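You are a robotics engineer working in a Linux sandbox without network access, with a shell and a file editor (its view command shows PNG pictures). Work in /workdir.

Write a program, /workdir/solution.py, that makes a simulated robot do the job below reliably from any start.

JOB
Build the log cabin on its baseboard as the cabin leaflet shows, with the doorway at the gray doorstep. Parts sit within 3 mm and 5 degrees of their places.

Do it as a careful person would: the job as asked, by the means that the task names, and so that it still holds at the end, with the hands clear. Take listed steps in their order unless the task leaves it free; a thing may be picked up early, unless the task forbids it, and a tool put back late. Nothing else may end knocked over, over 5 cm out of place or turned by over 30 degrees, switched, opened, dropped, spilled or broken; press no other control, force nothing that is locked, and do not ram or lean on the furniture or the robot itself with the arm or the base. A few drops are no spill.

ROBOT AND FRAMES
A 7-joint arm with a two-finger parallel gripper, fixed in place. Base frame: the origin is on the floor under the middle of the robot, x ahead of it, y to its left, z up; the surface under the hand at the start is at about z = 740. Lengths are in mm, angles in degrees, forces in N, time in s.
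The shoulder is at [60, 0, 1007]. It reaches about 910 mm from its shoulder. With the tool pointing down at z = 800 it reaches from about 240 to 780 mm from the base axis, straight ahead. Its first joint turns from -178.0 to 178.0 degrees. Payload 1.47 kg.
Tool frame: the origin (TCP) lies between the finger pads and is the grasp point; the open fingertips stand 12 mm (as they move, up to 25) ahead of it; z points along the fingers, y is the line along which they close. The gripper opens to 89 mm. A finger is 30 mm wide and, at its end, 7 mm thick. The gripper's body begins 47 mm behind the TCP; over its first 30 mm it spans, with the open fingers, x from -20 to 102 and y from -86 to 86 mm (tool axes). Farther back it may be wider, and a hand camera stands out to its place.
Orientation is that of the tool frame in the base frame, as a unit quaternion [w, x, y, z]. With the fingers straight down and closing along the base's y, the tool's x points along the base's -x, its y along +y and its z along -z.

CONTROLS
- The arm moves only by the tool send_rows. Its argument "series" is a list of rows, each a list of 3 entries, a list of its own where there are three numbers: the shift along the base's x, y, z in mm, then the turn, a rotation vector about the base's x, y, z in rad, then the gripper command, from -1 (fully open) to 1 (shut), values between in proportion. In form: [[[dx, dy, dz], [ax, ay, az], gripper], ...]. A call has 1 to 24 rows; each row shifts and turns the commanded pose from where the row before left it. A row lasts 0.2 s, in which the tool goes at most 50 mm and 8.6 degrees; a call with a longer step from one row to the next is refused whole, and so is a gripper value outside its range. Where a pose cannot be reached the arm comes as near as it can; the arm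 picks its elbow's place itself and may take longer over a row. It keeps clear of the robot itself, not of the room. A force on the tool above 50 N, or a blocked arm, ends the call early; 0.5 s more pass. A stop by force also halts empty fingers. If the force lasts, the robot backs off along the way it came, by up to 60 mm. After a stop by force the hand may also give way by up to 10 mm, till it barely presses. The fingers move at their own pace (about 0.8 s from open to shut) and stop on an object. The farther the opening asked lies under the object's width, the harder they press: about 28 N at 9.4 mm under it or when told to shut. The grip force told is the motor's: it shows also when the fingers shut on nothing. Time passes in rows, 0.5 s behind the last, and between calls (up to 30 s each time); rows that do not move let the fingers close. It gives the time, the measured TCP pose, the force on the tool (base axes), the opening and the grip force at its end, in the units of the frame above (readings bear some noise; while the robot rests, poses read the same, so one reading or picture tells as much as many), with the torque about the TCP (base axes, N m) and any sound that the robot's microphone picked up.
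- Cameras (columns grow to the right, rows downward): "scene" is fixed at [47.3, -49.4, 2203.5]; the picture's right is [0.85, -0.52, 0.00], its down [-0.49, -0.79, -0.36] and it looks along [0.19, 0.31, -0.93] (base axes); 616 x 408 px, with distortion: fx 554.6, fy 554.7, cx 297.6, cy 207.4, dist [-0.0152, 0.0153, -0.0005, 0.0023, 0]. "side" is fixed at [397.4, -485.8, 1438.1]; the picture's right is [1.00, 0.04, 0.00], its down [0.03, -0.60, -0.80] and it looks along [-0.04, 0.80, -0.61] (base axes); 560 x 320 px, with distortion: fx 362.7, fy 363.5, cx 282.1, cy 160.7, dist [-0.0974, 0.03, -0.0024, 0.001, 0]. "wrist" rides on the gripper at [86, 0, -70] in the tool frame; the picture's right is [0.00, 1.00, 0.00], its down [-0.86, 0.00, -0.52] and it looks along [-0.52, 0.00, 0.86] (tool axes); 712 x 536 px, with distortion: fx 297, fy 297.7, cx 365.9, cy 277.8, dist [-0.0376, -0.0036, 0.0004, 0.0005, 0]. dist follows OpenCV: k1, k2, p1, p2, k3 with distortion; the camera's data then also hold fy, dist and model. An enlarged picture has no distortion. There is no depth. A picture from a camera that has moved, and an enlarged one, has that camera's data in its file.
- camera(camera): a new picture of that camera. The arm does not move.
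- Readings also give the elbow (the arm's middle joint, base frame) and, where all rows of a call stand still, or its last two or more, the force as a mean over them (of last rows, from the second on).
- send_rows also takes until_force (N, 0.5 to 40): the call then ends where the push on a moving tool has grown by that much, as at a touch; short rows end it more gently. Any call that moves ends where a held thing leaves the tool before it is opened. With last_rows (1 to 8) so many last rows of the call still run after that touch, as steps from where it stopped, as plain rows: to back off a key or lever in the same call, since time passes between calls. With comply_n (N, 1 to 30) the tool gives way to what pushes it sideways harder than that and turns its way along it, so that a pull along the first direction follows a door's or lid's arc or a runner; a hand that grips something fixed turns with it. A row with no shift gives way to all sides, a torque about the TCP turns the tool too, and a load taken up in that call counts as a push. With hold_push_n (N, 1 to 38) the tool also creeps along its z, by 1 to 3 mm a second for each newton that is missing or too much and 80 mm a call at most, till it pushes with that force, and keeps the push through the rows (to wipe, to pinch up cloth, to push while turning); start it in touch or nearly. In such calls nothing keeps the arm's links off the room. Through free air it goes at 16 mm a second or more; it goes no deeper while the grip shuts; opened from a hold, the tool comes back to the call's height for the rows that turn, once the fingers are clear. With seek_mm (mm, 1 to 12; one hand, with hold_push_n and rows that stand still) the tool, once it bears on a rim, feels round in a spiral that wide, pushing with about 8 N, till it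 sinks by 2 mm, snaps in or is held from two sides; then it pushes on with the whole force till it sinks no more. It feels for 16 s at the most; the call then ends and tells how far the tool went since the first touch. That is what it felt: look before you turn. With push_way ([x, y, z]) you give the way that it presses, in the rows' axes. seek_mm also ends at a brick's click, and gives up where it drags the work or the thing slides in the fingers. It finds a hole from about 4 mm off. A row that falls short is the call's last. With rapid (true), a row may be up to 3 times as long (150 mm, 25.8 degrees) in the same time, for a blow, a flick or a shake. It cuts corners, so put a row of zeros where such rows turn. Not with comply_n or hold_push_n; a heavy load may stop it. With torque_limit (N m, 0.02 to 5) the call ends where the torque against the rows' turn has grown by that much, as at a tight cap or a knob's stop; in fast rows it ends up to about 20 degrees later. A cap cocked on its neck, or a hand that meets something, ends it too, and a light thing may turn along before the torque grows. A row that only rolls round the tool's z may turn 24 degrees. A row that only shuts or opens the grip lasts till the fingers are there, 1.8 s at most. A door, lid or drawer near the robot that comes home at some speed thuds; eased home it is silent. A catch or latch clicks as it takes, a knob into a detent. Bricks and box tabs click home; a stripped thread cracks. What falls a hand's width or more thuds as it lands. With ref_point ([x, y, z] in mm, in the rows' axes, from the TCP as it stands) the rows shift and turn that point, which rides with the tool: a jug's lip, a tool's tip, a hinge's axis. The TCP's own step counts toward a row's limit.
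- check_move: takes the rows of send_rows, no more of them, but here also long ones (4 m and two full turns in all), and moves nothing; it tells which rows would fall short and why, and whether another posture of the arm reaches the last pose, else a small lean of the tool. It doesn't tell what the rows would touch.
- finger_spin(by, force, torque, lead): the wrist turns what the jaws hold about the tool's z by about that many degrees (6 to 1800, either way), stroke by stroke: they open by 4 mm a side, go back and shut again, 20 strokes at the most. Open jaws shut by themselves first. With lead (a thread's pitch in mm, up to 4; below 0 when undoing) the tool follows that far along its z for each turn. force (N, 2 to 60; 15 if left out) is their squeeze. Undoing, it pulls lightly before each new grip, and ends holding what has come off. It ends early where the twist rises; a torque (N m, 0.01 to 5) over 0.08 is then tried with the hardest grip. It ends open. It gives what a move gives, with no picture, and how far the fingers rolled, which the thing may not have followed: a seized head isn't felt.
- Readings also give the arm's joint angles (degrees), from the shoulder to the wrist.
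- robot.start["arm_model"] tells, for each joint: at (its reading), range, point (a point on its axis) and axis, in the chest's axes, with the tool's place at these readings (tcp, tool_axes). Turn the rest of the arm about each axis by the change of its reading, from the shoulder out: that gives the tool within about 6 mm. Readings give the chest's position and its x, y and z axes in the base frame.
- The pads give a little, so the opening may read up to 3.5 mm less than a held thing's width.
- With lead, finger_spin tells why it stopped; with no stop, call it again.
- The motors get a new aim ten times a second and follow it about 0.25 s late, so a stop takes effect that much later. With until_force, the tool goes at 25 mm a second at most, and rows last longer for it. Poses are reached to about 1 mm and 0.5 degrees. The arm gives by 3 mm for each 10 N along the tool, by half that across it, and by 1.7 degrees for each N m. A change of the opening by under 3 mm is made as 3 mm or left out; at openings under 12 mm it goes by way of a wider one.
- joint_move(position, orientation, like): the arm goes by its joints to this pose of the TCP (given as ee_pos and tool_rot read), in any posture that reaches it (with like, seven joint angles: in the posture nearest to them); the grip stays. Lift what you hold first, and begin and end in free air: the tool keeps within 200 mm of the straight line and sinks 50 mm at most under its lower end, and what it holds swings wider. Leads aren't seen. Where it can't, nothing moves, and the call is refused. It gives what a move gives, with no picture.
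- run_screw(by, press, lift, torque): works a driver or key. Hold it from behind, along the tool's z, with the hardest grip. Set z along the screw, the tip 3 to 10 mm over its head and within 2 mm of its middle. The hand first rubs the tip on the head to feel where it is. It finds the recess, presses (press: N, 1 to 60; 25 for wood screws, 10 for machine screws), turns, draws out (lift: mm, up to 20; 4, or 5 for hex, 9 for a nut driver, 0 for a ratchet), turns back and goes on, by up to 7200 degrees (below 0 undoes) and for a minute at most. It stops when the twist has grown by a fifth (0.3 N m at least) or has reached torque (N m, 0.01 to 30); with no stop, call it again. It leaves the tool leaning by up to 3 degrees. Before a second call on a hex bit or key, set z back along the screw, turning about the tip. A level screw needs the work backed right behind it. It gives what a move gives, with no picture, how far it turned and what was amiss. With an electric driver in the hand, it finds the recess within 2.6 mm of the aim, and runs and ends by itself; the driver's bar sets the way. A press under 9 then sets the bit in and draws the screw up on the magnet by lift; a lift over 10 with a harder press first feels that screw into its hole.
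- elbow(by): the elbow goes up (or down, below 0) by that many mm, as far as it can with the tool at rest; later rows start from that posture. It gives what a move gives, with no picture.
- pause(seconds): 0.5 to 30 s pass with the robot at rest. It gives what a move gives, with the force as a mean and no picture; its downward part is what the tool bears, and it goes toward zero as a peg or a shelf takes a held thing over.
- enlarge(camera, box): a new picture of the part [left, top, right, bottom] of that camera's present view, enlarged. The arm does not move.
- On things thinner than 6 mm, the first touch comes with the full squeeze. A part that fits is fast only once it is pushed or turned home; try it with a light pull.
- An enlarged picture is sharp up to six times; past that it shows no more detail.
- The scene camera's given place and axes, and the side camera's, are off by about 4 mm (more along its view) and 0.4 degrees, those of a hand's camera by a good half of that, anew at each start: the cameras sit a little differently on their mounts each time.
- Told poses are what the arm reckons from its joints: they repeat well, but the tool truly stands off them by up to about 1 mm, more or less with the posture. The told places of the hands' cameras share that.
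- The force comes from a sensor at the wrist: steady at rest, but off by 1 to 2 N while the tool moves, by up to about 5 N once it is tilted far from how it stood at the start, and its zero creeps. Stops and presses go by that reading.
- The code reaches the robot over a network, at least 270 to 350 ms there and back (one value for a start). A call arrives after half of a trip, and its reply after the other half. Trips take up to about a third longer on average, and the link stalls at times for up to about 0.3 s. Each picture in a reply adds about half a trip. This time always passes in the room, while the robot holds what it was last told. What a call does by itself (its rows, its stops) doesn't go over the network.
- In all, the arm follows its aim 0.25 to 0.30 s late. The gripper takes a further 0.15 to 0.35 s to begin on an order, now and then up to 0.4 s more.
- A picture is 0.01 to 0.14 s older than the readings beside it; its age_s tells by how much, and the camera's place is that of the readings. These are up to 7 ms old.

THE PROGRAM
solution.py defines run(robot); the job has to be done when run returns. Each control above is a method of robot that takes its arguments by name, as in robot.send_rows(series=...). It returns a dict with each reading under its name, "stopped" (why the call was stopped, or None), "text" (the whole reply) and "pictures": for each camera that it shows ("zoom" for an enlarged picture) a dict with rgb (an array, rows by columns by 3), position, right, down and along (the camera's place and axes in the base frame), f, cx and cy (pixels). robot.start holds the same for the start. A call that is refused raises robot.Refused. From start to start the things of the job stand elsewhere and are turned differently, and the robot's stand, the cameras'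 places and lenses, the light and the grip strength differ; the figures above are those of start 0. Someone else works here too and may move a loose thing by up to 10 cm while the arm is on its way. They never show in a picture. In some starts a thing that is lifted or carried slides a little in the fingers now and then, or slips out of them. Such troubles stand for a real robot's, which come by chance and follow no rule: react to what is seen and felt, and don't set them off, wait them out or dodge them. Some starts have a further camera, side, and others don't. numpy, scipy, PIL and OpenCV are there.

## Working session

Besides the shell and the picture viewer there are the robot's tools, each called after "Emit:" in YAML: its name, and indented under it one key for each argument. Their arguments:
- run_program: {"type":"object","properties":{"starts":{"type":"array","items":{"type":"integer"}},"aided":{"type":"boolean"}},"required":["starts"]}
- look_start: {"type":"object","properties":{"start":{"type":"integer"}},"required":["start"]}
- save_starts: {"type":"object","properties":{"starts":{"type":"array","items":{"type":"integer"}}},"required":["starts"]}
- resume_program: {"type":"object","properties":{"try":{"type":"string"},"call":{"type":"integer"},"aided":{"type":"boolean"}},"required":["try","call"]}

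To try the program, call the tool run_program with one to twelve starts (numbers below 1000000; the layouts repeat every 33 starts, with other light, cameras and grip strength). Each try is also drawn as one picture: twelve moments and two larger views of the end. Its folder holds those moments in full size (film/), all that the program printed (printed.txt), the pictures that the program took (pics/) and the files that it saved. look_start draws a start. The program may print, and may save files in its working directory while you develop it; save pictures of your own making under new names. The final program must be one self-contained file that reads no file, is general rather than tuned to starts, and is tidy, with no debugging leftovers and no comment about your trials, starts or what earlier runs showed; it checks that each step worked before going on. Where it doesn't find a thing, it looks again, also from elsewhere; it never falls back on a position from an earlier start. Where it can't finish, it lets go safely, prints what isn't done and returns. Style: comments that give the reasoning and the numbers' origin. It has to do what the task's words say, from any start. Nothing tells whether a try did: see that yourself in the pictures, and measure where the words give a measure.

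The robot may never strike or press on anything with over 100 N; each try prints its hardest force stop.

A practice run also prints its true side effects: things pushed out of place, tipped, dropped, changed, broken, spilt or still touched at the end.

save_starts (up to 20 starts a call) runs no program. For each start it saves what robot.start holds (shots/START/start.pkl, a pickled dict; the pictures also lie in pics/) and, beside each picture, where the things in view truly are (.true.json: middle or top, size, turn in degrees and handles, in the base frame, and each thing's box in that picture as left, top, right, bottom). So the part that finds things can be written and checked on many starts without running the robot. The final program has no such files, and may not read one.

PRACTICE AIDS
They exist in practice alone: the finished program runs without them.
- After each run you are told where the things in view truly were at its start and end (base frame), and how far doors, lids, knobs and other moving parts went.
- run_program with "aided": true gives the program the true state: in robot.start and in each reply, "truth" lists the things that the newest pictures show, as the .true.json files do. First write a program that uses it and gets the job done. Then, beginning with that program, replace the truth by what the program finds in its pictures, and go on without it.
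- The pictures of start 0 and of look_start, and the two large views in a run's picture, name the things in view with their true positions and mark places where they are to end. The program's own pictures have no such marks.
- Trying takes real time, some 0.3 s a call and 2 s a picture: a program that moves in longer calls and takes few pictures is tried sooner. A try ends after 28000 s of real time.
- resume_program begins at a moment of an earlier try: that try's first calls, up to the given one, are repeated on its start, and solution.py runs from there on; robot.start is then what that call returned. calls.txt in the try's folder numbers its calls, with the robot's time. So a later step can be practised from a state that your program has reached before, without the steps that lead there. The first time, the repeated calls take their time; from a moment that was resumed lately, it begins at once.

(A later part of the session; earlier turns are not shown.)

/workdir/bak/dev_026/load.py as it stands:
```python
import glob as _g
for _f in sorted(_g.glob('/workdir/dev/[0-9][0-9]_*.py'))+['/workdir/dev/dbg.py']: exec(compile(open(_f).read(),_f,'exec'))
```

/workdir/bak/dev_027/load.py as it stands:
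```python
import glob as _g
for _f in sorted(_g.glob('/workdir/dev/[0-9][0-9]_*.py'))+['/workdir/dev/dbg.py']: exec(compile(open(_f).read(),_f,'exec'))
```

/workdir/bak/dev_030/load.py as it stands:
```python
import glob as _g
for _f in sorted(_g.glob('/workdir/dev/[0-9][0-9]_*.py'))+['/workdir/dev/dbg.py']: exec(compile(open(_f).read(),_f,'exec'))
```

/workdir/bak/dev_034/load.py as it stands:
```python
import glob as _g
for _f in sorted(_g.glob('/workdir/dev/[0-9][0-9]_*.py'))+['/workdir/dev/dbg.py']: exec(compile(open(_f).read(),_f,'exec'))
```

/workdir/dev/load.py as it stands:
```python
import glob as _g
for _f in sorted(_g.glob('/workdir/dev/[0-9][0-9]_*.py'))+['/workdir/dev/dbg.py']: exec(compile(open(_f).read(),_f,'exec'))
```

```bash
cd /workdir; cat dev/50_scout.py dev/60_plan.py
```

```text
# ---------------------------------------------------------------- getting about and looking

SIGHT = unit([-0.19, 0.0, 0.98])   # the middle of what the hand's camera sees past the fingers
HIGH = 1040.0                      # with the tool this high, nothing on the table is in the way


class Trouble(Exception):
    """A step didn't work out. The message says how."""


def aimed(target, distance, yaw, sight):
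    """The tool pose from which the hand's camera sees the target along that sight line."""
    T = upright_hand(yaw)
    now = T[:3, :3] @ SIGHT
    T = turn(*unit(np.cross(now, sight)) * angle_between(now, sight)) @ T
    return shift(*target - distance * sight - carry(T, EYE[:3, 3])) @ T


def vantages(target, distance, yaw, sight):
    """Reachable tool poses for seeing the target, from the wished one to ever less alike."""
    changes = itertools.product((0, -30, 30, -60, 60), range(0, 61, 10), range(0, 360, 30),
                                (0, 50, 100, 170, 250))
    for swing, tilt, way, more in sorted(changes, key=lambda c: abs(c[0]) / 3 + c[1] + c[3] / 5):
        line = turn(*tilt * level(way))[:3, :3] @ sight
        if line[2] < -0.55 and (tilt or not way):
            T = aimed(target, distance + more, yaw + swing, line)
            if strain(T) < 0.85:
                yield T


def eased(T):
    """The pose, drawn in toward the robot or out from it as far as the arm's reach asks."""
    way = level(bearing(T[:3, 3]))
    poses = [shift(*gap * way) @ T for gap in sorted(range(-200, 201, 20), key=abs)]
    return min(poses, key=lambda pose: round(max(0.8, strain(pose)), 2))


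class Scout:
    """Moves the hand about the table without touching anything, and keeps the map of it."""

    def __init__(self, robot):
        self.robot, self.arm = robot, Arm(robot)
        self.lens = View(robot.start["pictures"]["wrist"])
        self.mount, self.cast = np.eye(4), np.zeros(2)
        self.world, self.mapped = None, False
        self.surveys = 0
        self.held, self.hold = None, None      # the part in the hand, and its pose in the tool frame

    def room(self, T, opening=None, skip=(), enough=15.0):
        """How far the hand, with what it holds, stays from everything when the tool is at T."""
        points = hand_points(round(self.arm.opening if opening is None else opening))
        if self.held:
            points = np.vstack([points, carry(self.hold, self.held.shape.at[::4])])
        return self.world.clearance(carry(T, points), skip, enough)

    def way_to(self, goal):
        """The lowest free way to the goal: up, across and down."""
        start = self.arm.aim
        if self.world is None:
            return shift(z=max(0.0, HIGH - start[2, 3])) @ start, goal
        margin = min(self.room(start), self.room(goal)) - 2
        ease = max(0.97, strain(start), strain(goal)) + 0.02
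        middle = posed((self.arm.stance + stance(goal)) / 2)
        ways = [[goal]]
        for height in np.arange(min(start[2, 3], goal[2, 3]), HIGH + 100, 25.0):
            a, b, c = (eased(shift(z=max(0.0, height - T[2, 3])) @ T) for T in (start, middle, goal))
            ways += [[a, c, goal], [a, b, c, goal]]
        for way in ways:
            poses = self.arm.path(way, step=15.0, swing=6.0)
            if all(strain(T) < ease for T in poses) and all(self.room(T) > margin for T in poses):
                return way
        raise Trouble("there is no free way for the hand")

    def travel(self, goal):
        """Goes there in free air. Where its joints must swing far, the arm needs a second go."""
        arm = self.arm
        for attempt, pace in enumerate((1.0, 0.6, 0.6, 0.4, 0.4)):
            stop = arm.move(*self.way_to(goal), step=48.0 * pace, swing=8.0 * pace)
            if stop not in (None, SHORT):
                break
            arm.raise_elbow()
            if not stop and (arm.winding < 70 or attempt > 1):
                return
            if arm.winding >= 70 or attempt == 2:
                self.straighten()
        raise Trouble(stop)

    def straighten(self):
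        """Resets the arm's posture. A move by the joints may sink by 50 mm, so the hand goes up."""
        arm = self.arm
        rest = (shift(*SHOULDER[:2], HIGH + 40) @ turn(z=bearing(arm.aim[:3, 3])) @ shift(x=530)
                @ upright_hand(0))
        stop = arm.move(*self.way_to(rest))
        if stop not in (None, SHORT):
            raise Trouble(stop)
        if arm.pose[2, 3] > HIGH - 80:
            arm.unwind(rest)

    def go(self, *goals, **options):
        stop = self.arm.move(*goals, **options)
        if stop:
            raise Trouble(stop)

    def shot(self, points):
        """An enlarged picture of the points and their surroundings from where the hand is."""
        self.arm.settle()
        self.lens.T = self.arm.pose @ EYE
        pixels = self.lens.project(points)[0]
        # Outside these bounds the picture shows only the hand or is blurred by the lens.
        low = np.clip(pixels.min(0), [60, 0], [560, 280])
        high = np.clip(pixels.max(0), low + 100, [660, 380])
        picture = self.robot.enlarge(camera="wrist", box=[int(c) for c in (*low, *high)])
        view = View(picture["pictures"]["zoom"], self.arm.opening, self.mount, self.cast)
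        self.arm.agree_with(view)
        return view

    def look(self, target, span, distance, yaw, sight):
        """A picture of all within `span` of the target, from as near the wished place as may be."""
        for T in vantages(target, distance, yaw, sight):
            if self.room(T, enough=25.0) >= 25.0 if self.world else T[2, 3] >= HIGH:
                self.travel(T)
                return self.shot(target + [span * level(angle) for angle in range(0, 360, 30)])
        raise Trouble("there is no place to look from")

    def look_across(self, body, spare=45.0):
        """Two pictures of a part, 20 degrees to either side of it, which gives its height."""
        across = 0.36 * level(heading(body.T[:3, 0]) + 90)
        across *= np.sign(across @ (body.middle - self.arm.pose[:3, 3]) + 1e-6)
        length = body.size[0]
        return [self.look(body.middle, length / 2 + spare, 170 + 0.6 * length,
                          bearing(body.middle), unit(side * across - UP)) for side in (1, -1)]

    def find_table(self):
        """Finds the table with the fixed camera; if that fails, the hand's camera looks round."""
        scene = View(self.robot.camera(camera="scene")["pictures"]["scene"])
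        scene.cast = colour_cast([scene])
        table, views = find_table([scene]), []
        here = self.arm.pose[:3, 3]
        for swing, tilt in itertools.product((-100, -50, 0, 50, 100), (20, 55)):
            if table is None:
                yaw = bearing(here) + swing
                self.travel(eased(shift(*here[:2], HIGH + 100) @ turn(*tilt * level(yaw - 90))
                                  @ upright_hand(yaw)))
                self.arm.settle()
                views.append(View(self.robot.camera(camera="wrist")["pictures"]["wrist"], FULL_OPEN))
        if views:
            table = find_table(self.balance(views))
        if table is None:
            raise Trouble("the table isn't to be seen")
        return table

    def balance(self, views):
        self.cast = colour_cast(views)
        for view in views:
            view.cast = self.cast
        return views

    def survey(self, table):
        """Pictures of the table's front part in two rows, which overlap by half.

        Each new survey looks from other places than the last.
        """
        sight = unit(0.2 * min(self.surveys, 1) * level(137.0 * self.surveys) - UP)
        self.surveys += 1
        side = np.sign(carry(inv(table), self.arm.pose[:3, 3])[0] + 1e-6)
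        spots = [(side * way * u, depth - TABLE[1] / 2, 10.0)
                 for way, depth in ((1, 110), (-1, 300)) for u in (460, 230, 0, -230, -460)]
        return [self.look(spot, 270.0, 400.0, heading(table[:3, 1]), sight)
                for spot in carry(table, spots)]

    def look_round(self):
        """Pictures of the cabin from above and from four sides, each time from other ones."""
        middle = carry(self.world.base.T, [0, 0, 40])
        ahead, swing = heading(self.world.table[:3, 1]), 34.0 * self.surveys % 90 - 45
        self.surveys += 1
        return [self.look(middle, 170.0, 290.0, ahead, unit(slant * level(ahead + swing + way) - UP))
                for slant, way in ((0.5, 90), (0.5, 0), (0.5, -90), (0.4, 180), (0, 0))]

    def map_table(self):
        """Makes the map, and calibrates the hand's camera on the baseboard."""
        self.world, self.mount = None, np.eye(4)
        table = self.find_table()
        views = self.balance(self.survey(table))
        table = next(T for T in (find_table(views), table) if T is not None)
        base = find_base(views, table)
        if base is None:
            raise Trouble("the baseboard isn't to be seen")
        self.world = World(views, table, base)
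        self.world.discover(views)
        # Seen from all round, the baseboard tells how the camera sits on the hand,
        # except for how high; a touch between the sills supplies that.
        ahead = heading(table[:3, 1])
        for swing, tilt, way in ((0, 25, 180), (0, 20, 0), (75, 22, 150), (75, 12, -90),
                                 (-75, 12, 90), (-75, 22, 210)):
            sight = -unit(UP + math.tan(math.radians(tilt)) * level(ahead + way))
            views.append(self.look(base.T[:3, 3], 170.0, 270.0, ahead + swing, sight))
        fit([base], views, [4, 4, 4, 0.1, 0.1, 1], self.world.loose)
        base.T = shift(z=self.feel(base.T) - base.T[2, 3]) @ base.T
        self.mount = fit([base], views, [4, 4, 0.2, 0.1, 0.1, 1], self.world.loose, (4, 2, 1.5),
                         mount_slack=[3, 3, 3, 0.4, 0.4, 0.4])
        if base.match < 0.6:
            raise Trouble("the pictures of the baseboard don't agree")
        self.world = World(views, table, base)
        self.world.discover(views)
        self.mapped = True

    def feel(self, spot):
        """The height at which the shut fingers touch down on a spot of the baseboard."""
        self.arm.grip(0.0)
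        T = min((spot @ shift(z=tip_ahead(0)) @ upright_hand(yaw) for yaw in (0, 180)), key=strain)
        self.travel(shift(z=40) @ T)
        self.go(shift(z=14) @ T)
        touched = self.arm.move(shift(z=-10) @ T, step=2.0, until_force=3.5)
        height = self.arm.pose[2, 3] - tip_ahead(0)
        self.go(shift(z=50) @ T)
        if not touched or abs(height - TABLE_Z - BASE_H) > 4:
            raise Trouble("the fingers didn't meet the baseboard")
        return height

    def examine(self, body):
        """Looks at a loose part closely and tells anew what lies there."""
        world, views, middle = self.world, self.look_across(body), body.middle
        fallen = world.on_base(body) or world.raised(body)
        world.loose.remove(body)
        if fallen and world.confirm(body, views):
            return body
        for new in world.revise(views, middle):
            if new.kind == body.kind and np.linalg.norm(new.middle - middle) < 25:
                return new
        raise Trouble(f"the {body.name} isn't where it was seen")

    def take_stock(self):
        """Surveys the table anew, and searches for the parts that are then still missing."""
        world = self.world
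        views = self.survey(world.table)
        world.start_afresh(views)
        for first in (True, False):
            if not (world.missing or first and world.surplus):
                return
            views += self.look_round()
            # Of a kind that there are too many of, some may be pieces of the missing part.
            world.loose = [body for body in world.loose if body.kind not in world.surplus
                           or body.match > 0.6 and not (world.on_base(body) or world.raised(body))]
            for kind in list(world.missing.elements()):
                world.search(views, kind)
            world.discover(views)

# ---------------------------------------------------------------- grips and ways

HOVER = 50.0                       # the hand comes to a part, and leaves it, straight over this way
FINGER_W = 30.0
PUSH_GAP = 6.0                     # so far behind a part the fingers come down to push it
OVERHANG = 2.5                     # how far past a ledge the middle of a part's weight is let go


class Grip:
    """A way to take a part across its section, and the opening to come with."""

    def __init__(self, body, tool, hold, width, opening):
        self.body, self.width, self.opening = body, width, opening
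        self.tool = tool           # the tool's pose in the part's frame
        self.hold = hold           # the part's pose in the tool frame, once the pads have shut

    @property
    def T(self):
        return self.body.T @ self.tool


def grips(body, for_seating):
    """The grips on a part, best first.

    For seating, the pads lie flat on the part, and its end (a doorway log's notched one) lies
    45 to 97 mm ahead, where the camera measures it well.
    """
    half = body.size[0] / 2
    best = {"door": -13.0}.get(body.kind, max(0.0, half - 88))
    stations = [best + s * gap for gap in (0, 5, 10, 18, 30, 45, 62, 80) for s in (-1, 1)][1:]
    rises = {"slat": (1.5, 2.5), "gable": (13.0, 22.0)}.get(body.kind, (2.5, 6.0, 10.5))
    if not body.upright:
        rises = (2.5, 6.0)
        if body.kind == "gable":                               # foot to apex, or foot to lip
            rises, stations = (2.5, 6.0, 10.5), (0, -7, 7, -half - 1, half + 1)
    pitches = (0, -10, 10, -20, 20) if for_seating else (0, -15, 15, -30, 30, -45, 45)
    rolls = (0,) if for_seating else (0, -10, 10, -20, 20)
    if not for_seating and abs((body.T @ body.resting)[2, 1]) > 0.4:
        rolls += (-40, 40)                                     # it leans, so the pads must turn it
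    spares = (12.0, 6.0) if body.match > 0.55 else (20.0, 12.0, 6.0)
    # A doorway log is short enough to be taken by its ends too.
    flips = (0, 180, 90, 270) if body.kind == "door" and not for_seating else (0, 180)
    options = itertools.product(flips, stations, rises, pitches, rolls, spares)

    def cost(option):
        flip, along, rise, pitch, roll, spare = option
        return (abs(along - best) / 20 + rises.index(rise) + abs(pitch) / 15 + abs(roll) / 5
                + 1.5 * spares.index(spare) + wrists[flip] / 200 + flip % 180 / 20)

    frames = {flip: body.resting @ turn(z=flip) for flip in flips}
    wrists = {flip: abs(wrap(heading((body.T @ F)[:3, 0]) - bearing(body.middle)))
              for flip, F in frames.items()}
    sections = {}
    for flip, along, rise, pitch, roll, spare in sorted(options, key=cost):
        if abs(along) > (13 if flip % 180 else half + 1) or for_seating and (
                not 45 <= half - along <= 97 or body.kind == "door" and flip):
            continue
        if (flip, along) not in sections:
            points = carry(inv(frames[flip]), body.shape.at)
            across = points[abs(points[:, 0] - along) < 15, 1]
            sections[flip, along] = across.min(), across.max(), points[:, 2].min()
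        low, high, under = sections[flip, along]
        # `rise` is the height of the fingertips' lowest corner over the part's underside.
        height = under + rise + 15 * abs(math.sin(math.radians(pitch))) \
            + (high - low) / 2 * abs(math.sin(math.radians(roll)))
        tips = frames[flip] @ shift(along, (low + high) / 2, height)
        hand = turn(y=pitch) @ turn(x=180) @ shift(z=-tip_ahead(high - low))
        tool = tips @ turn(x=roll) @ hand
        # Each pad has to reach 3 mm down a side of the part.
        x, y, z = carry(inv(tool), body.shape.at).T
        pinched = y[(abs(x) < 14) & (z < tip_ahead(high - low) - 3)]
        if min(pinched.max(initial=0), -pinched.min(initial=0)) > (high - low) / 2 - 2:
            # Rolled pads may or may not turn the part with them, so half of the roll is assumed.
            yield Grip(body, tool, inv(tips @ turn(x=roll / 2) @ hand), high - low,
                       min(FULL_OPEN, high - low + spare + 0.4 * abs(roll)))


def is_free(world, grip):
    """Do the hand, on its way in and as it shuts, and the part, on its way out, stay clear?"""
    body, hand = grip.body, hand_points(round(grip.opening))
    way = [grip.T @ shift(z=-back) for back in (0, 12, 28, HOVER)]
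    return (all(world.clearance(carry(T, hand), (), 2) >= 1.3 for T in way)
            and world.clearance(carry(grip.T, hand_points(round(grip.width))), [body], 2) >= 1.3
            and all(world.clearance(carry(T @ inv(grip.tool), body.shape.at[::4]), [body], 2) > 0
                    for T in way[1:])
            and max(strain(way[0]), strain(way[-1])) < 0.95
            and all(abs(twist(inv(miss) @ grip.T)).max() > 8 for miss in world.misses))


def any_grip(world, body):
    return next((grip for grip in grips(body, for_seating=False) if is_free(world, grip)), None)


def is_near(world, body, seat):
    """Does the part lie in its seat, or a slat at least in line with it?"""
    offs = [twist(inv(world.base.T @ seat.T @ twin) @ body.T) for twin in TWINS[seat.kind]]
    return any((abs(off) < [30 if seat.kind == "slat" else 4, 4, 4, 10, 5, 5]).all() for off in offs)


def seating(world, seat, grip):
    """The pose, in the baseboard's frame, in which a part so gripped can be let go; or None."""
    hand = hand_points(round(grip.width + 8))
    for entry in seat.entries:
        poses = [entry @ twin for twin in TWINS[seat.kind]]
        tools = [(world.base.T @ pose @ inv(grip.hold), pose) for pose in poses]
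        for T, pose in sorted(tools, key=lambda pair: strain(pair[0])):
            if T[2, 2] < -0.7 and max(strain(T), strain(shift(z=25) @ T)) < 0.92 and all(
                    world.clearance(carry(T @ shift(z=-back), hand), [grip.body], 2) > 0.4
                    for back in (0, 10, 25)):
                return pose
    return None


def free_spots(world, body):
    """Poses in which the part would lie as it does now, but level, clear of all and easy to reach."""
    under = carry(inv(body.resting), body.shape.points)[:, 2].min()
    spots = carry(world.table, [(u, v, 0) for u in range(-560, 561, 20)
                                for v in range(60 - int(TABLE[1] / 2), 61, 20)])
    for spot in sorted(spots, key=lambda p: abs(radius(p) - 480) + math.dist(p, body.middle) / 4):
        for swing in (0, 180, 90, -90):
            T = (shift(*spot[:2], world.ground(spot[None])[0] - under)
                 @ turn(z=heading(world.table[:3, 0]) + swing) @ inv(body.resting))
            points = carry(T, body.shape.at[::4])
            if np.ptp(world.ground(points)) == 0 and world.has_room(points, 22.0, body):
                yield T


def ledge_spots(world, body):
    """Poses on the boards' edges from which a lying part rolls off once it is let go.

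    The 9 mm drop gives a log a quarter turn; a gable, whose foot is to overhang, stays leaning
    on the edge.
    """
    lying = inv(body.resting)
    low = carry(lying, body.shape.points).min(0)
    weight = carry(lying, body.shape.weight)
    spots = []
    for board, yaw, flip in itertools.product(world.boards, (0, 90, 180, 270), (0, 180)):
        pose = turn(z=flip) @ shift(0, -weight[1], -low[2]) @ lying
        if body.kind != "gable" or pose[1, 2] > 0:
            half = abs(carry(turn(z=yaw), board.shape.high))
            reach = half[0] + 0.6 * low[0]
            for along in np.arange(-reach, reach, 15.0):
                edge = board.T @ turn(z=yaw) @ shift(along, -half[1] - OVERHANG, BOARD_H)
                beyond = max(0.0, abs(along) - low[0] + 5 - half[0])   # past the board's corner
                spots.append((abs(radius(edge[:3, 3]) - 480) + 15 * beyond, edge, pose))
    for _, edge, pose in sorted(spots, key=lambda spot: spot[0]):
        points = carry(pose, body.shape.at[::4])
        swept = carry(edge, np.vstack([points, points - [0, 16, 5], points - [0, 32, 5]]))
        if not (world.on_table(swept, 10) and world.has_room(swept, 12.0, body)):
            continue
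        way = righting(edge @ pose) if body.kind == "gable" else ()
        if all(strain(T) < 0.8 and world.clearance(carry(T, hand_points(0)), (), 2) > 1.3 for T in way):
            yield edge @ pose


def pushing(*frames):
    """Tool poses that have the shut fingers' narrow side at each frame, facing along its x."""
    ways = [[T @ shift(-FINGER_W / 2, 0, tip_ahead(0)) @ upright_hand(yaw) for T in frames]
            for yaw in (0, 180)]
    return min(ways, key=lambda way: max(map(strain, way)))


def righting(T):
    """The way on which the shut fingers stand up a gable that was let go on a ledge.

    As the gable rises round the ledge, its foot's upper edge goes from 25 mm before the ledge
    and 13 mm up, first inward and then steeply down. The fingers follow that edge, which would
    jam if it had to slide along them.
    """
    weight = carry(T, SHAPES["gable"].weight) - (GABLE_W / 2 + BOARD_H) * UP
    ledge = shift(*weight) @ turn(z=heading(T[:3, 2])) @ shift(x=OVERHANG)
    return pushing(*(ledge @ shift(-gap, 0, height)
                     for gap, height in ((40, 10), (19, 9.5), (16, 2.5), (13, 2.5))))


def nudging(place, body, past):
    """The way on which the shut fingers push a slat along the roof to its place, or so far past."""
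    off = body.middle - place[:3, 3]
    way = -place[:3, 0] * np.sign(off @ place[:3, 0])
    end = shift(*place[:3, 3]) @ turn(z=heading(way)) @ shift(-SLAT_L / 2, 0, -4)
    return pushing(end @ shift(x=off @ way - 6), end @ shift(x=past))


def pushes(body):
    """Headings, and tool poses from which the shut fingers could push a part that way."""
    for lean, aside, rise, yaw, way in itertools.product(
            (0, -20, 20), (0, -4, 4), (3.0, 10.5), (90, -90, 0, 180), (90, 270, 0, 180)):
        ahead = heading(body.T[:3, 0]) + way
        points = carry(turn(z=-ahead) @ body.T, body.shape.at)
        tail = points[points[:, 0] < points[:, 0].min() + (8 if way % 180 else 3)]
        behind = PUSH_GAP + (7 if yaw % 180 else FINGER_W / 2)
        if rise < np.ptp(tail[:, 2]) - 2.8:
            yield ahead, (turn(z=ahead) @ shift(tail[:, 0].min() - behind, tail[:, 1].mean() + aside,
                                                tail[:, 2].min() + rise)
                          @ turn(x=lean) @ shift(z=tip_ahead(0)) @ upright_hand(yaw))


def drags(body):
    """Headings, and tool poses from which the shut fingers could come down on a part to drag it."""
    top = shift(*body.middle[:2], body.points[:, 2].max() + 4) @ turn(z=heading(body.T[:3, 0]))
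    ways = [90, 270] + [way + slant for slant in (0, -6, 6, -15, 15, -35, 35) for way in (0, 180)]
    for lean, station, yaw, way in itertools.product(
            (0, -12, 12, -24, 24), (0, -0.25, 0.25, -0.45, 0.45), (0, 180), ways):
        yield heading(body.T[:3, 0]) + way, (top @ shift(x=station * body.size[0]) @ turn(x=lean)
                                             @ shift(z=tip_ahead(0)) @ upright_hand(yaw))


def freeing(world, body):
    """How the shut fingers move a hemmed-in part: whether they drag, and from where to where.

    They go as far as it takes for a grip, or else, off the baseboard, to where the part has most room.
    """
    here = body.T
    # A sample of the grips is enough, and one that is found so has some room to spare.
    sample = list(grips(body, for_seating=False))
    sample = sample[::1 + len(sample) // 400]

    @functools.lru_cache(None)
    def outcome(ahead, distance):
        """None if the part can't go so far; else 1000 if it can be gripped there, or its room."""
        points = carry(turn(z=-ahead) @ here, body.shape.at)
        points = points[points[:, 2] > points[:, 2].min() + 3]
        if world.raised(body):                                 # only its nose can run into something
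            points = points[points[:, 0] > points[:, 0].max() - 10]
        gaps = [world.clearance(carry(turn(z=ahead) @ shift(x=gone), points), [body], 2)
                for gone in range(0, distance + 1, 5)]
        # The part may brush along what it lies against.
        if min(gaps) < min(0.0, gaps[0]) - 1.5 or not world.on_table(
                body.middle + distance * level(ahead), 40):
            return None
        body.T = shift(*distance * level(ahead)) @ here
        worth = 1000 if any(is_free(world, grip) for grip in sample) else world.room_round(body)
        body.T = here
        return worth

    best = world.room_round(body) + 2 if not world.on_base(body) else 999, None
    ways = [(False, PUSH_GAP + 3, *way) for way in pushes(body)]
    ways += [(True, 0, *way) for way in drags(body) if not world.raised(body)]
    for drag, slack, ahead, start in ways:
        if strain(start) > 0.9 or any(
                world.clearance(carry(start @ shift(z=-back), hand_points(0)), (), 2) < 1
                for back in (0, 20, HOVER)):
            continue
        for distance in (10, 20, 30, 45, 60, 80, 100, 120, 140):
            end = shift(*(distance + slack) * level(ahead)) @ start
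            if (strain(end) > 0.9 or world.clearance(carry(end, hand_points(0)), [body], 2) < 0
                    or outcome(ahead, distance) is None):
                break
            if outcome(ahead, distance) > best[0]:
                best = outcome(ahead, distance), (drag, start, end)
            if best[0] == 1000:
                return best[1]
    return best[1]
```

```bash
cd /workdir; cat dev/zz_debug.py; cat tmp/lg.sh tmp/dr.py tmp/p.py
```

```text
# ======================= DEV ONLY
import pickle, time, traceback
np.set_printoptions(precision=1,suppress=True,linewidth=200)
LOG=open('log.txt','w')
def say(*a):
    print(*a,file=LOG,flush=True)
def desc(b):
    T=b.T; return '%s %s yaw %.1f pitch %.1f roll %.1f m %.2f'%(b.kind,b.middle.round(1),heading(T[:3,0]),math.degrees(math.asin(np.clip(T[2,0],-1,1))),math.degrees(math.atan2(T[2,1],T[2,2])),b.match)
def overlay(view,bodies,others=(),s=1.0,gam=0.7):
    im=cv2.resize((255*(view.rgb.clip(0,255)/255)**gam).astype('u1'),None,fx=s,fy=s,interpolation=cv2.INTER_CUBIC)
    for b in bodies:
        e=Edges(b,view,list(bodies)+list(others),1.5)
        if not e.count: continue
        g,w=e.pull(np.zeros(e.count),0.4)
        for u,ww,su in zip(view.project(e.at)[0],w,e.sure):
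            c=((0,255,0) if su else (0,255,255)) if ww>.4 else ((255,0,0) if su else (255,0,255))
            cv2.circle(im,tuple(int(x) for x in ((u+.5)*s-.5)*16),16,c,-1,cv2.LINE_AA,4)
    return im
class Counting:
    def __init__(s,r): s.r=r; s.n=0; s.start=r.start; s.Refused=r.Refused; s.last=r.start; s.pics={}
    def __getattr__(s,k):
        f=getattr(s.r,k)
        def g(**kw):
            s.n+=1; j0=s.last.get('joint angles'); out=f(**kw); s.last=out
            if out.get('stopped') and 'as much as was asked' not in out['stopped']: say('   !',s.n,k,out['stopped'],out.get('contact_force'))
            if k=='send_rows' and VERBOSE: say(s.n,out['text'][:VERBOSE])
            if k=='joint_move': say('   unwind',s.n,j0,out['joint angles'],out['text'][:60])
            if 'sound' in out and out['sound']: say('   sound',s.n,out['sound'])
            return out
        return g
def wrap_method(cls,name,after):
    f=getattr(cls,name)
    def g(self,*a,**k):
        r=f(self,*a,**k); after(self,r,*a,**k); return r
    setattr(cls,name,g)
def state(self):
    w=self.world; pk=lambda L:[(b.kind,b.T,b.shape.points if b.kind=='lump' else None) for b in L]
    return dict(n=self.robot.n,mount=self.mount,cast=self.cast,bias=self.arm.bias,aim=self.arm.aim,asked=self.arm.asked,table=w.table,base=w.base.T,
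        placed=pk(w.placed),seats=[SEATS.index(b.seat) for b in w.placed],loose=pk(w.loose),boards=pk(w.boards),lumps=pk(w.lumps),lens=(self.lens.f,self.lens.centre))
def world_of(S):
    w=World.__new__(World); w.table=S['table']; w.base=Body('base',S['base']); w.misses=[]; w.grid=Grid(w.table @ shift(z=4), *TABLE / 2 - 12, 3.0)
    for k in ('placed','loose','boards','lumps'): setattr(w,k,[Body(a,T,None if P is None else Shape([('table',P)])) for a,T,P in S[k]])
    for b,k in zip(w.placed,S.get('seats',range(20))): b.seat=SEATS[k]
    w.base.match=1
    return w
def revive(robot,S):
    global RESUMED; RESUMED=1
    self=Builder.__new__(Builder); robot.n=S['n']; self.robot=robot
    a=self.arm=Arm.__new__(Arm); a.robot=robot; a.readings=robot.start; a.bias=S['bias']; a.aim=S['aim'] if np.linalg.norm((a.pose-S['aim'])[:3,3])<3 else a.pose; a.asked=S['asked']
    self.lens=View.__new__(View); self.lens.f,self.lens.centre=S['lens']
    self.mount,self.cast,self.world,self.held,self.hold=S['mount'],S['cast'],world_of(S),None,None
    self.surveys=1; self.mapped=True
    return self
VERBOSE=0; RESUME=None; TEST=None
def a_shot(self,v,*a): v.n=self.robot.n; self.views=getattr(self,'views',[])[-3:]+[v]
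wrap_method(Scout,'shot',a_shot)
def a_map(self,r):
    w=self.world; say(self.robot.n,'map',desc(w.base),'mount',twist(self.mount).round(2).tolist(),'tz %.1f'%w.table[2,3],'boards',len(w.boards),'lumps',len(w.lumps),{k:sum(b.kind==k for b in w.loose) for k in TWINS})
wrap_method(Scout,'map_table',a_map)
wrap_method(Scout,'examine',lambda s,r,b:say(s.robot.n,' examine',desc(r)))
wrap_method(Handler,'pick',lambda s,r,g:say(s.robot.n,' pick',desc(g.body),'hold',twist(g.hold@turn(x=180))[:3],'lean %.0f'%angle_between(g.T[:3,2],-UP),'open %.1f -> %.1f'%(g.opening,s.arm.opening)))
wrap_method(Handler,'put',lambda s,r,p:say(s.robot.n,' put',desc(s.world.loose[-1])))
wrap_method(Handler,'shove',lambda s,r,a,*b:say(s.robot.n,' shove',a[:3,3],b[-1][:3,3]))
_stock=Scout.take_stock
def take_stock(self):
    pickle.dump(state(self),open('k%04d.pkl'%self.robot.n,'wb')); say(self.robot.n,' stock: missing',dict(self.world.missing),'surplus',dict(self.world.surplus))
    _stock(self); w=self.world
    say(self.robot.n,' stock done: missing',dict(w.missing),'surplus',dict(w.surplus),[desc(b) for b in w.loose if w.on_base(b) or w.raised(b)])
Scout.take_stock=take_stock
_send=Arm.send
def send(self,poses,**k):
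    j0=self.readings['joint angles']; s0=self.stance
    r=_send(self,poses,**k)
    if r and 'short' in r: say('   short: from',s0,j0,'\n   to',stance(poses[-1]),'strain %.2f'%max(map(strain,poses)),'\n   at',self.stance,self.readings['joint angles'],self.readings['contact_force'])
    if r and 'left the tool' in r: say('   SLIP at',self.pose[:3,3],'t %.1f'%self.readings['clock'],'since grip %.1f'%(self.readings['clock']-getattr(self,'tgrip',0)),'opening',self.opening)
    if k.get('until_force')==4 and getattr(self,'target',None) is not None:
        say('   h %.1f'%(self.pose-self.target)[2,3],bool(r)); self.target=None
    return r
Arm.send=send
def a_grip(s,r,o):
    if o==0: s.tgrip=s.readings['clock']
wrap_method(Arm,'grip',a_grip)
_line_up=Builder.line_up
def line_up(self,*a):
    h,b,n=self.hold,self.world.base.T,getattr(self,'views',[None])[-1]
    try:
        self.arm.target=_line_up(self,*a); return self.arm.target
    finally:
        if self.held and self.views[-1] is not n:
            say(self.robot.n,' line_up dhold',twist(shift(z=-15)@self.hold@inv(h)@shift(z=15)).round(2).tolist(),'m %.2f'%self.held.match,'dbase',twist(inv(b)@self.world.base.T)[[0,1,5]].round(2).tolist(),'m %.2f'%self.world.base.match)
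            v=self.views[-1]; self.held.T=v.tool@self.hold
            cv2.imwrite('o%04d.jpg'%v.n,overlay(v,self.world.cabin+[self.held])[...,::-1])
Builder.line_up=line_up
def a_mis(s,r,b,seat):
    d=twist(inv(s.world.base.T@seat.T)@min((b.T@t for t in TWINS[b.kind]),key=lambda T:np.linalg.norm(T-s.world.base.T@seat.T)))
    say(s.robot.n,'==',seat.name,'off %.2f'%share_of_tolerance(r),d,'m %.2f'%b.match,'t %.0f'%s.arm.readings['clock'])
    for v in s.views[-2:]: cv2.imwrite('o%04d.jpg'%v.n,overlay(v,[b],s.world.cabin)[...,::-1])
wrap_method(Builder,'misfit',a_mis)
_advance=Builder.advance
def advance(self):
    pickle.dump(state(self),open('s%04d.pkl'%self.robot.n,'wb')); say(self.robot.n,'fetch',self.undone[0].name if self.undone else 'nothing')
    return _advance(self)
Builder.advance=advance
_print=print
def print(*a,**k):
    if not k: _print('TROUBLE' if 'to go' in a[0] else 'PRINT',*a,file=LOG,flush=True)
    _print(*a,**k)
_run=run
def run(robot):
    try:
        if RESUME:
            import base64; b=revive(Counting(robot),pickle.loads(base64.b64decode(RESUME)))
            if TEST: TEST(b)
            else: b.build(); b.retire(); say('undone',[s.name for s in b.undone])
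        elif TEST:
            b=Builder(Counting(robot)); b.map_table(); pickle.dump(state(b),open('s%04d.pkl'%b.robot.n,'wb')); TEST(b)
        else: _run(Counting(robot))
        say('END')
    except Exception: say(traceback.format_exc()); print(traceback.format_exc()[-200:])
wrap_method(Handler,'drag',lambda s,r,a,b:say(s.robot.n,' drag',a[:3,3],b[:3,3],s.arm.readings['text'][:0]))
#!/bin/bash
# lg.sh run [pattern] [width]   (run may hold a glob)
for d in /workdir/runs/$1; do echo "## $(basename $d)"; grep -v "^ *File\|^    \|^Traceback\|^   elbow\|^   to \|^   at " $d/log.txt | grep -E "${2:-.}" | sed 's/  */ /g; s/; the commanded pose.*//' | cut -c1-${3:-150}; done
# per run: measured offsets of the parts in the baseboard's axes (first look at each seat)
exec(open('/workdir/dev/load.py').read())
import sys,re
names={s.name:s for s in SEATS}
for run in sorted(sum([glob.glob('runs/'+a) for a in sys.argv[1:]],[])):
    D={}
    for l in open(run+'/log.txt'):
        m=re.match(r'\d+ == (.*) off \S+ \[(.*)\]',l)
        if m and m[1] not in D: D[m[1]]=names[m[1]].T[:3,:3]@np.array(m[2].split(),float)[:3]
    print(run[5:].ljust(12),'x',' '.join('%4.1f'%D[s.name][0] if s.name in D else '   -' for s in SEATS))
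    print(''.ljust(12),'y',' '.join('%4.1f'%D[s.name][1] if s.name in D else '   -' for s in SEATS))
print(''.ljust(14),' '.join((s.name[0]+s.kind[0]).rjust(4) for s in SEATS))
# p.py run cols scale call-numbers -> tmp/a.png
import sys,subprocess
exec(open('/workdir/dev/load.py').read())
subprocess.run(['python3','/workdir/tmp/m.py',sys.argv[2],sys.argv[3]]+[picfile(sys.argv[1],int(n)) for n in sys.argv[4:]])
```

```bash
cd /workdir; python3 tmp/dr.py "034*"; ls runs/034_start32 | grep -v '^[osk][0-9]' | head -20
```

```text
034_start10  x -0.5  0.7 -0.6  0.4  1.0 -0.7  1.2  0.4 -0.0  0.5 -0.3  0.5 -0.7 -0.3 -1.2  0.6 -0.9  2.2 -0.9  1.1
             y  0.0 -0.0 -0.3  0.7  0.8  0.8 -0.4  0.6 -0.2  0.4  0.3 -0.3 -0.1  0.7  1.1 -0.2  0.2  0.6 -0.3  0.8
034_start27  x -0.5 -0.3 -1.2 -0.4 -0.7 -0.7 -0.5 -0.3 -0.5 -1.1 -0.9 -1.1 -1.4 -1.7 -1.0  0.4 -2.1  1.2  0.1  0.0
             y  0.3 -0.5 -0.1  0.5  0.5 -0.4  0.3 -0.1  0.0  0.4 -0.2 -0.4  0.2  0.5 -0.1  0.7  0.5  0.7  0.1  0.8
034_start29  x -0.6  0.0 -0.9 -0.0 -0.5  0.1 -0.4 -1.1 -0.8  0.2 -0.6  0.0 -1.4 -1.5 -1.5  1.2 -0.6  0.9  0.7    -
             y -0.6  0.4 -0.6 -0.7  0.2 -0.8 -0.3  0.9  0.1  0.4 -0.4  0.2 -0.8  0.4 -1.2 -0.4 -1.1 -0.4 -1.3    -
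034_start3   x -0.5 -0.3 -1.2 -0.5 -0.1 -0.4 -0.3  0.6 -0.6 -0.2 -0.2  0.2 -0.7  0.7  0.0  0.4 -0.2  2.1  0.3  0.4
             y -0.7 -0.4 -0.9  0.2  0.6 -0.6 -0.5 -0.8  0.2  0.2  0.0 -0.5  0.5  0.3  0.1 -0.1 -0.2  0.1 -0.7  0.3
034_start32  x -0.7 -0.0  0.2  1.3  0.4  0.5  0.4 -0.8  1.7  0.6  0.4  0.3 -0.5 -0.1 -1.0  0.5 -0.6 -0.6    -    -
             y -0.6 -0.1  0.2 -0.3  1.3  0.3 -0.2  1.8 -1.0  1.5 -0.6  1.0  2.0  1.0  2.0  1.4  2.3  2.9    -    -
034_start6   x -0.5 -0.4 -0.3 -0.0 -0.3 -1.3  0.3 -1.6 -1.2  0.2 -1.6  0.1 -0.8 -0.5 -0.3  0.3 -0.6 -0.5  0.2 -0.2
             y  0.5  0.0 -0.6 -0.4 -1.3 -1.5 -1.2 -2.1 -0.3 -1.0 -0.6 -0.7 -1.0 -2.1 -1.4 -0.2 -0.0  0.3 -0.4  0.3
034_start7   x -0.7  0.4 -0.6 -0.1  0.5  0.1  0.2 -0.2  0.2 -0.5 -1.6 -1.1 -0.7 -0.2 -1.3  1.0 -1.2  0.4  0.1 -0.6
             y -0.3 -0.7 -0.4  0.3  0.8 -0.4 -0.6 -0.4 -0.2 -0.3 -1.8 -1.4 -1.8 -1.6 -1.7 -0.7 -1.6 -0.8 -1.5  0.2
034_start8   x -0.1  0.4 -1.0  0.9 -0.5 -0.3 -0.1 -1.4 -0.1 -0.1 -1.5 -0.6 -0.6  0.2 -0.2 -0.4 -0.7  1.6 -0.4  0.6
             y  0.1  0.2  0.3  0.7  0.5  1.3  0.0  0.9  0.8  0.8  1.2  0.7  0.9  1.8  1.6  2.1  1.7  2.4  1.4  2.5
                 le   re   bl   ld   rd   le   re   bl   ld   rd   le   re   bl   fl   lg   rg   ls   ls   us   us
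calls.txt
film
film.png
log.txt
pics
printed.txt
solution.py
```

```bash
cd /workdir; tmp/lg.sh "034_start32" "." 170 | sed -n 1,140p
```

```text
## 034_start32
63 map base [384.5 474.1 755.2] yaw -44.0 pitch -0.1 roll -0.1 m 0.65 mount [-1.66, -1.28, -1.57, -0.07, -0.27, -0.05] tz 739.7 boards 2 lumps 3 {'long': 4, 'end': 6, 'sl
63 fetch left end log of course 1
69 examine end [122.3 536.2 758.4] yaw 133.2 pitch -0.0 roll 0.0 m 0.67
78 pick end [121.7 536.8 758.4] yaw 133.1 pitch -0.0 roll 0.0 m 0.74 hold [ 0. 0. 17.7] lean 0 open 26.4 -> 14.5
82 line_up dhold [0.62, 0.57, -0.53, 0.01, 0.26, 0.19] m 0.64 dbase [0.3, -0.28, -0.01] m 0.55
 h -0.1 True
94 == left end log of course 1 off 0.33 [-0.6 0.7 -0.4 -0. -0. -0.2] m 0.65 t 172
94 fetch right end log of course 1
100 examine end [155. 567.2 758.4] yaw 133.2 pitch -0.0 roll -0.0 m 0.57
110 pick end [154.5 567.8 758.4] yaw 133.2 pitch -0.0 roll -0.0 m 0.75 hold [ 0. 0. 17.7] lean 0 open 26.4 -> 14.5
113 line_up dhold [0.34, 0.63, -0.61, 0.02, 0.14, 0.18] m 0.66 dbase [0.2, -0.38, 0.08] m 0.54
 h -0.2 True
125 == right end log of course 1 off 0.11 [-0.1 0. -0.3 -0. 0. 0. ] m 0.61 t 227
125 fetch back long log of course 2
131 examine long [143. 711.3 758.4] yaw 133.2 pitch -0.0 roll 0.0 m 0.62
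140 pick long [144.2 709.4 758.4] yaw 133.0 pitch -0.0 roll 0.0 m 0.68 hold [-7. 0. 17.7] lean 0 open 26.4 -> 14.5
144 line_up dhold [0.17, 0.72, -0.5, 0.01, 0.1, 0.13] m 0.72 dbase [-0.16, -0.32, -0.14] m 0.78
 h 0.2 True
156 == back long log of course 2 off 0.13 [ 0.2 0.2 0.2 -0.2 -0.2 0.2] m 0.71 t 288
156 fetch left doorway log of course 2
162 examine door [257. 612.2 758.4] yaw -136.8 pitch -0.0 roll 0.0 m 0.77
171 pick door [255.9 612.2 758.4] yaw -136.8 pitch -0.0 roll 0.0 m 0.66 hold [13. 0. 17.7] lean 0 open 26.4 -> 14.5
175 line_up dhold [0.61, 0.58, -0.4, 0.0, 0.46, 0.21] m 0.69 dbase [-0.29, 0.24, 0.02] m 0.78
 h 0.3 True
187 == left doorway log of course 2 off 0.46 [-1.3 0.3 -0.1 0. 0.6 -0.1] m 0.62 t 344
187 fetch right doorway log of course 2
193 examine door [713.4 242.9 758.5] yaw 136.0 pitch 0.0 roll 0.0 m 0.60
202 pick door [713.3 243.9 758.5] yaw 136.2 pitch 0.0 roll 0.0 m 0.75 hold [13. 0. 17.7] lean 0 open 26.4 -> 14.5
206 line_up dhold [0.96, 0.6, -0.14, 0.0, 0.13, 0.19] m 0.69 dbase [0.66, -0.21, -0.05] m 0.76
 h -0.0 True
218 == right doorway log of course 2 off 0.51 [ 0.4 1.3 0.7 0. 0.2 -0.1] m 0.68 t 404
218 fetch left end log of course 3
226 examine end [187.5 598.1 758.4] yaw 133.2 pitch -0.0 roll 0.0 m 0.48
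235 pick end [187.5 598.7 758.4] yaw 133.1 pitch -0.0 roll 0.0 m 0.71 hold [ 0. 0. 17.7] lean 0 open 34.4 -> 14.5
239 line_up dhold [1.03, 0.6, -0.73, -0.0, 0.61, 0.11] m 0.64 dbase [0.23, -0.22, -0.08] m 0.54
 h -0.1 True
251 == left end log of course 3 off 0.25 [ 0.3 -0.5 0.5 0.3 -0.1 -0.2] m 0.68 t 460
251 fetch right end log of course 3
257 examine end [-25.6 661.3 758.4] yaw 130.9 pitch -0.0 roll -0.0 m 0.62
266 pick end [-25.7 661.6 758.4] yaw 130.7 pitch -0.0 roll -0.0 m 0.69 hold [ 0. 0. 17.7] lean 0 open 26.4 -> 14.5
269 line_up dhold [0.56, 0.57, -0.64, 0.02, 0.13, 0.21] m 0.65 dbase [-0.29, -0.32, -0.1] m 0.54
 h 0.4 True
281 == right end log of course 3 off 0.17 [-0.2 -0.4 0.3 0.1 -0.1 -0.1] m 0.67 t 512
281 fetch back long log of course 4
287 examine long [175.3 742.4 758.4] yaw 133.2 pitch 0.0 roll 0.0 m 0.61
296 pick long [175. 743.3 758.4] yaw 133.2 pitch 0.0 roll 0.0 m 0.75 hold [-5.9 0. 20.6] lean 20 open 26.4 -> 14.5
300 line_up dhold [-1.08, 0.79, -0.52, -0.01, 1.67, 0.04] m 0.73 dbase [0.34, -0.21, -0.09] m 0.64
 h 3.9 True
307 line_up dhold [0.27, 0.1, -0.28, 0.01, 0.26, -0.09] m 0.74 dbase [0.18, -0.08, -0.02] m 0.62
 h -1.2 True
320 == back long log of course 4 off 0.67 [-0.8 1.8 0.5 -0.6 -0.2 -0.3] m 0.72 t 585
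320 fetch left doorway log of course 4
327 examine door [347.8 676.6 758.4] yaw 66.2 pitch -0.0 roll 0.0 m 0.75
337 pick door [347.8 676.5 758.4] yaw 66.1 pitch -0.0 roll 0.0 m 0.67 hold [13.6 0. 22.7] lean 10 open 26.4 -> 14.5
340 line_up dhold [0.73, 0.59, -0.2, 0.0, -0.05, 0.13] m 0.70 dbase [-0.21, 0.15, 0.02] m 0.77
 h 0.6 True
352 == left doorway log of course 4 off 0.66 [-1.7 1. -0.4 0. 0.7 0.2] m 0.68 t 640
352 fetch right doorway log of course 4
360 examine door [655.5 80.2 746.9] yaw 49.3 pitch -0.0 roll 90.0 m 0.67
369 pick door [655.9 80.6 746.9] yaw 49.2 pitch -0.0 roll 90.0 m 0.72 hold [23. 0. 20.3] lean 0 open 31.5 -> 19.5
376 put door [603.8 64.2 755.7] yaw 43.1 pitch -0.1 roll 90.1 m 0.72
376 fetch right doorway log of course 4
383 examine door [609.8 57.4 749.4] yaw 38.1 pitch -0.0 roll 0.0 m 0.67
392 pick door [610.2 57.4 749.4] yaw 37.9 pitch -0.0 roll 0.0 m 0.71 hold [13. -0. 25.7] lean 0 open 26.4 -> 14.5
395 line_up dhold [0.43, 0.58, 0.03, -0.0, -0.1, 0.15] m 0.67 dbase [-0.01, -0.77, 0.29] m 0.68
 h 0.5 True
408 == right doorway log of course 4 off 0.53 [ 0.6 1.5 -0.1 0. 0.3 0. ] m 0.73 t 737
408 fetch left end log of course 5
416 examine end [ 54.9 674.1 758.4] yaw 133.1 pitch -0.0 roll -0.0 m 0.53
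425 pick end [ 54.9 674.2 758.4] yaw 132.9 pitch -0.0 roll -0.0 m 0.70 hold [ 0. 0. 17.7] lean 0 open 34.4 -> 14.5
428 line_up dhold [0.89, 0.61, -0.52, 0.01, 0.03, 0.16] m 0.64 dbase [0.42, 0.5, 0.39] m 0.29
 h 4.5 True
435 line_up dhold [0.04, -0.03, -0.2, 0.0, -0.08, 0.04] m 0.64 dbase [0.09, -0.56, -0.19] m 0.62
 h 0.4 True
448 == left end log of course 5 off 0.27 [-0.6 -0.4 0.3 0.2 -0.1 0.4] m 0.67 t 809
448 fetch right end log of course 5
456 examine end [ 87.4 704.8 758.4] yaw 133.2 pitch -0.0 roll 0.0 m 0.66
465 pick end [ 88.1 705.1 758.4] yaw 133.1 pitch -0.0 roll 0.0 m 0.71 hold [ 0. 0. 17.7] lean 0 open 26.4 -> 14.5
468 line_up dhold [0.21, 0.61, -0.37, 0.02, 0.12, 0.21] m 0.64 dbase [0.14, 0.21, 0.41] m 0.32
 h -0.2 True
481 == right end log of course 5 off 0.37 [ 1. -0.3 0.3 0.2 0. 0.6] m 0.66 t 865
481 fetch back long log of course 6
487 examine long [208.4 773.1 758.4] yaw 133.2 pitch 0.0 roll 0.0 m 0.61
496 pick long [209.6 771.5 758.4] yaw 132.8 pitch 0.0 roll 0.0 m 0.69 hold [-5.9 0. 28.7] lean 30 open 26.4 -> 14.5
504 put long [260. 413.3 749.7] yaw -44.8 pitch -0.1 roll 0.1 m 0.69
504 fetch back long log of course 6
510 examine long [260.6 412.8 749.5] yaw 134.8 pitch -0.0 roll 0.0 m 0.55
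519 pick long [259.3 413.3 749.5] yaw 134.7 pitch -0.0 roll 0.0 m 0.66 hold [-7. 0. 17.7] lean 0 open 34.4 -> 14.5
524 line_up dhold [1.15, 0.77, -0.05, 0.01, 0.07, 0.1] m 0.72 dbase [0.45, -0.41, 0.11] m 0.52
 h -0.2 True
536 == back long log of course 6 off 0.70 [-0.5 2. 0.4 -0.5 -0.3 0.1] m 0.73 t 978
536 fetch front long log of course 6
544 examine long [240.9 804.3 758.4] yaw 133.1 pitch 0.0 roll -0.0 m 0.67
554 pick long [241. 803.5 758.4] yaw 133.0 pitch 0.0 roll -0.0 m 0.66 hold [-19.2 0.4 41.8] lean 31 open 30.4 -> 14.5
562 put long [262.7 412.9 748.7] yaw -44.9 pitch -0.1 roll 0.1 m 0.66
562 fetch front long log of course 6
568 examine long [262.9 412.2 749.5] yaw 134.7 pitch -0.0 roll 0.0 m 0.55
578 pick long [261.2 412.9 749.5] yaw 134.7 pitch -0.0 roll 0.0 m 0.65 hold [-7. 0. 17.7] lean 0 open 34.4 -> 14.5
582 line_up dhold [-0.1, 0.64, -0.56, 0.01, -0.11, 0.18] m 0.71 dbase [0.33, 0.85, -0.03] m 0.37
 h 5.0 True
589 line_up dhold [0.01, 0.02, -0.38, 0.0, -0.46, 0.0] m 0.72 dbase [0.11, 0.2, -0.0] m 0.60
 h 0.7 True
601 == front long log of course 6 off 0.34 [-0.1 1. 0.3 -0.5 -0.3 0. ] m 0.72 t 1107
601 fetch left gable of course 7
608 examine gable [616.2 345.3 774.3] yaw 133.0 pitch -0.0 roll 0.0 m 0.58
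618 pick gable [615.8 344.1 774.3] yaw 133.2 pitch -0.0 roll 0.0 m 0.74 hold [-0. -0. 28.2] lean 0 open 26.4 -> 14.5
621 line_up dhold [0.28, 0.61, -0.43, 0.01, -0.07, 0.18] m 0.64 dbase [0.17, 0.47, 0.05] m 0.33
 h -0.0 True
634 == left gable of course 7 off 0.74 [ 2. 1. -0.2 0. -0.1 -0.1] m 0.57 t 1166
634 fetch right gable of course 7
640 examine gable [686.3 349.5 774.3] yaw 145.8 pitch -0.0 roll -0.0 m 0.59
650 pick gable [686.8 348.5 774.3] yaw 145.9 pitch -0.0 roll -0.0 m 0.75 hold [-1. -0. 30.7] lean 10 open 26.4 -> 14.5
653 line_up dhold [-0.06, 0.75, -0.58, 0.05, -0.22, 0.02] m 0.75 dbase [-0.32, -0.31, -0.02] m 0.73
 h 0.4 True
665 == right gable of course 7 off 0.50 [ 1.4 -0.5 0. 0.1 -0. -0.1] m 0.58 t 1221
665 fetch lower back roof slat
671 examine slat [464.1 181.4 759.7] yaw 133.1 pitch -0.0 roll 0.0 m 0.54
680 pick slat [463.6 180.9 759.7] yaw 133.0 pitch -0.0 roll 0.0 m 0.73 hold [-12. 0. 23.] lean 0 open 52.6 -> 32.7
683 line_up dhold [0.17, 0.43, -0.33, -0.02, 0.53, 0.35] m 0.66 dbase [0.45, -0.05, -0.02] m 0.54
 h 0.3 False
695 == lower back roof slat off 0.81 [ 0.6 -1.9 1.4 0.8 0.1 -0.2] m 0.72 t 1278
695 fetch lower front roof slat
701 examine slat [505.4 220.6 759.7] yaw 133.1 pitch -0.0 roll -0.0 m 0.55
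710 pick slat [505.2 220.1 759.7] yaw 132.9 pitch -0.0 roll 0.0 m 0.71 hold [-12. 0. 23.] lean 0 open 52.6 -> 32.7
715 line_up dhold [-0.13, 0.59, -0.01, -0.01, -0.05, 0.25] m 0.76 dbase [-0.59, 0.4, -0.02] m 0.61
 h 0.5 False
TROUBLE With 3 parts to go: the lower front roof slat isn't to be seen in its seat.
729 stock: missing {'slat': 1} surplus {}
 unwind 774 [-62.7, -19.1, 117.7, 85.0, 16.7, 85.9, -11.1] [64.7, 10.7, 1.9, 85.3, -0.3, 84.1, 0.4] clock: 1424.4
ee_pos: [272.0, 486.1, 1079.7]
tool_rot: [0.0,
783 stock done: missing {} surplus {} ['slat [351.2 438.1 844.9] yaw 135.8 pitch 0.0 roll -11.4 m 0.69']
783 fetch lower front roof slat
789 examine slat [351.5 438.4 844.8] yaw 135.8 pitch -0.1 roll -11.1 m 0.64
798 pick slat [350.8 438.8 844.8] yaw 136.0 pitch -0.1 roll -11.1 m 0.74 hold [-12. 0. 23.] lean 11 open 44.6 -> 32.7
802 line_up dhold [0.25, 0.54, -0.21, -0.02, 0.04, 0.19] m 0.76 dbase [-0.54, 0.37, 0.09] m 0.61
 h -0.2 False
814 == lower front roof slat off 1.00 [-0.6 2.6 -1.3 0.9 -0.3 0.1] m 0.76 t 1508
814 fetch lower front roof slat
```

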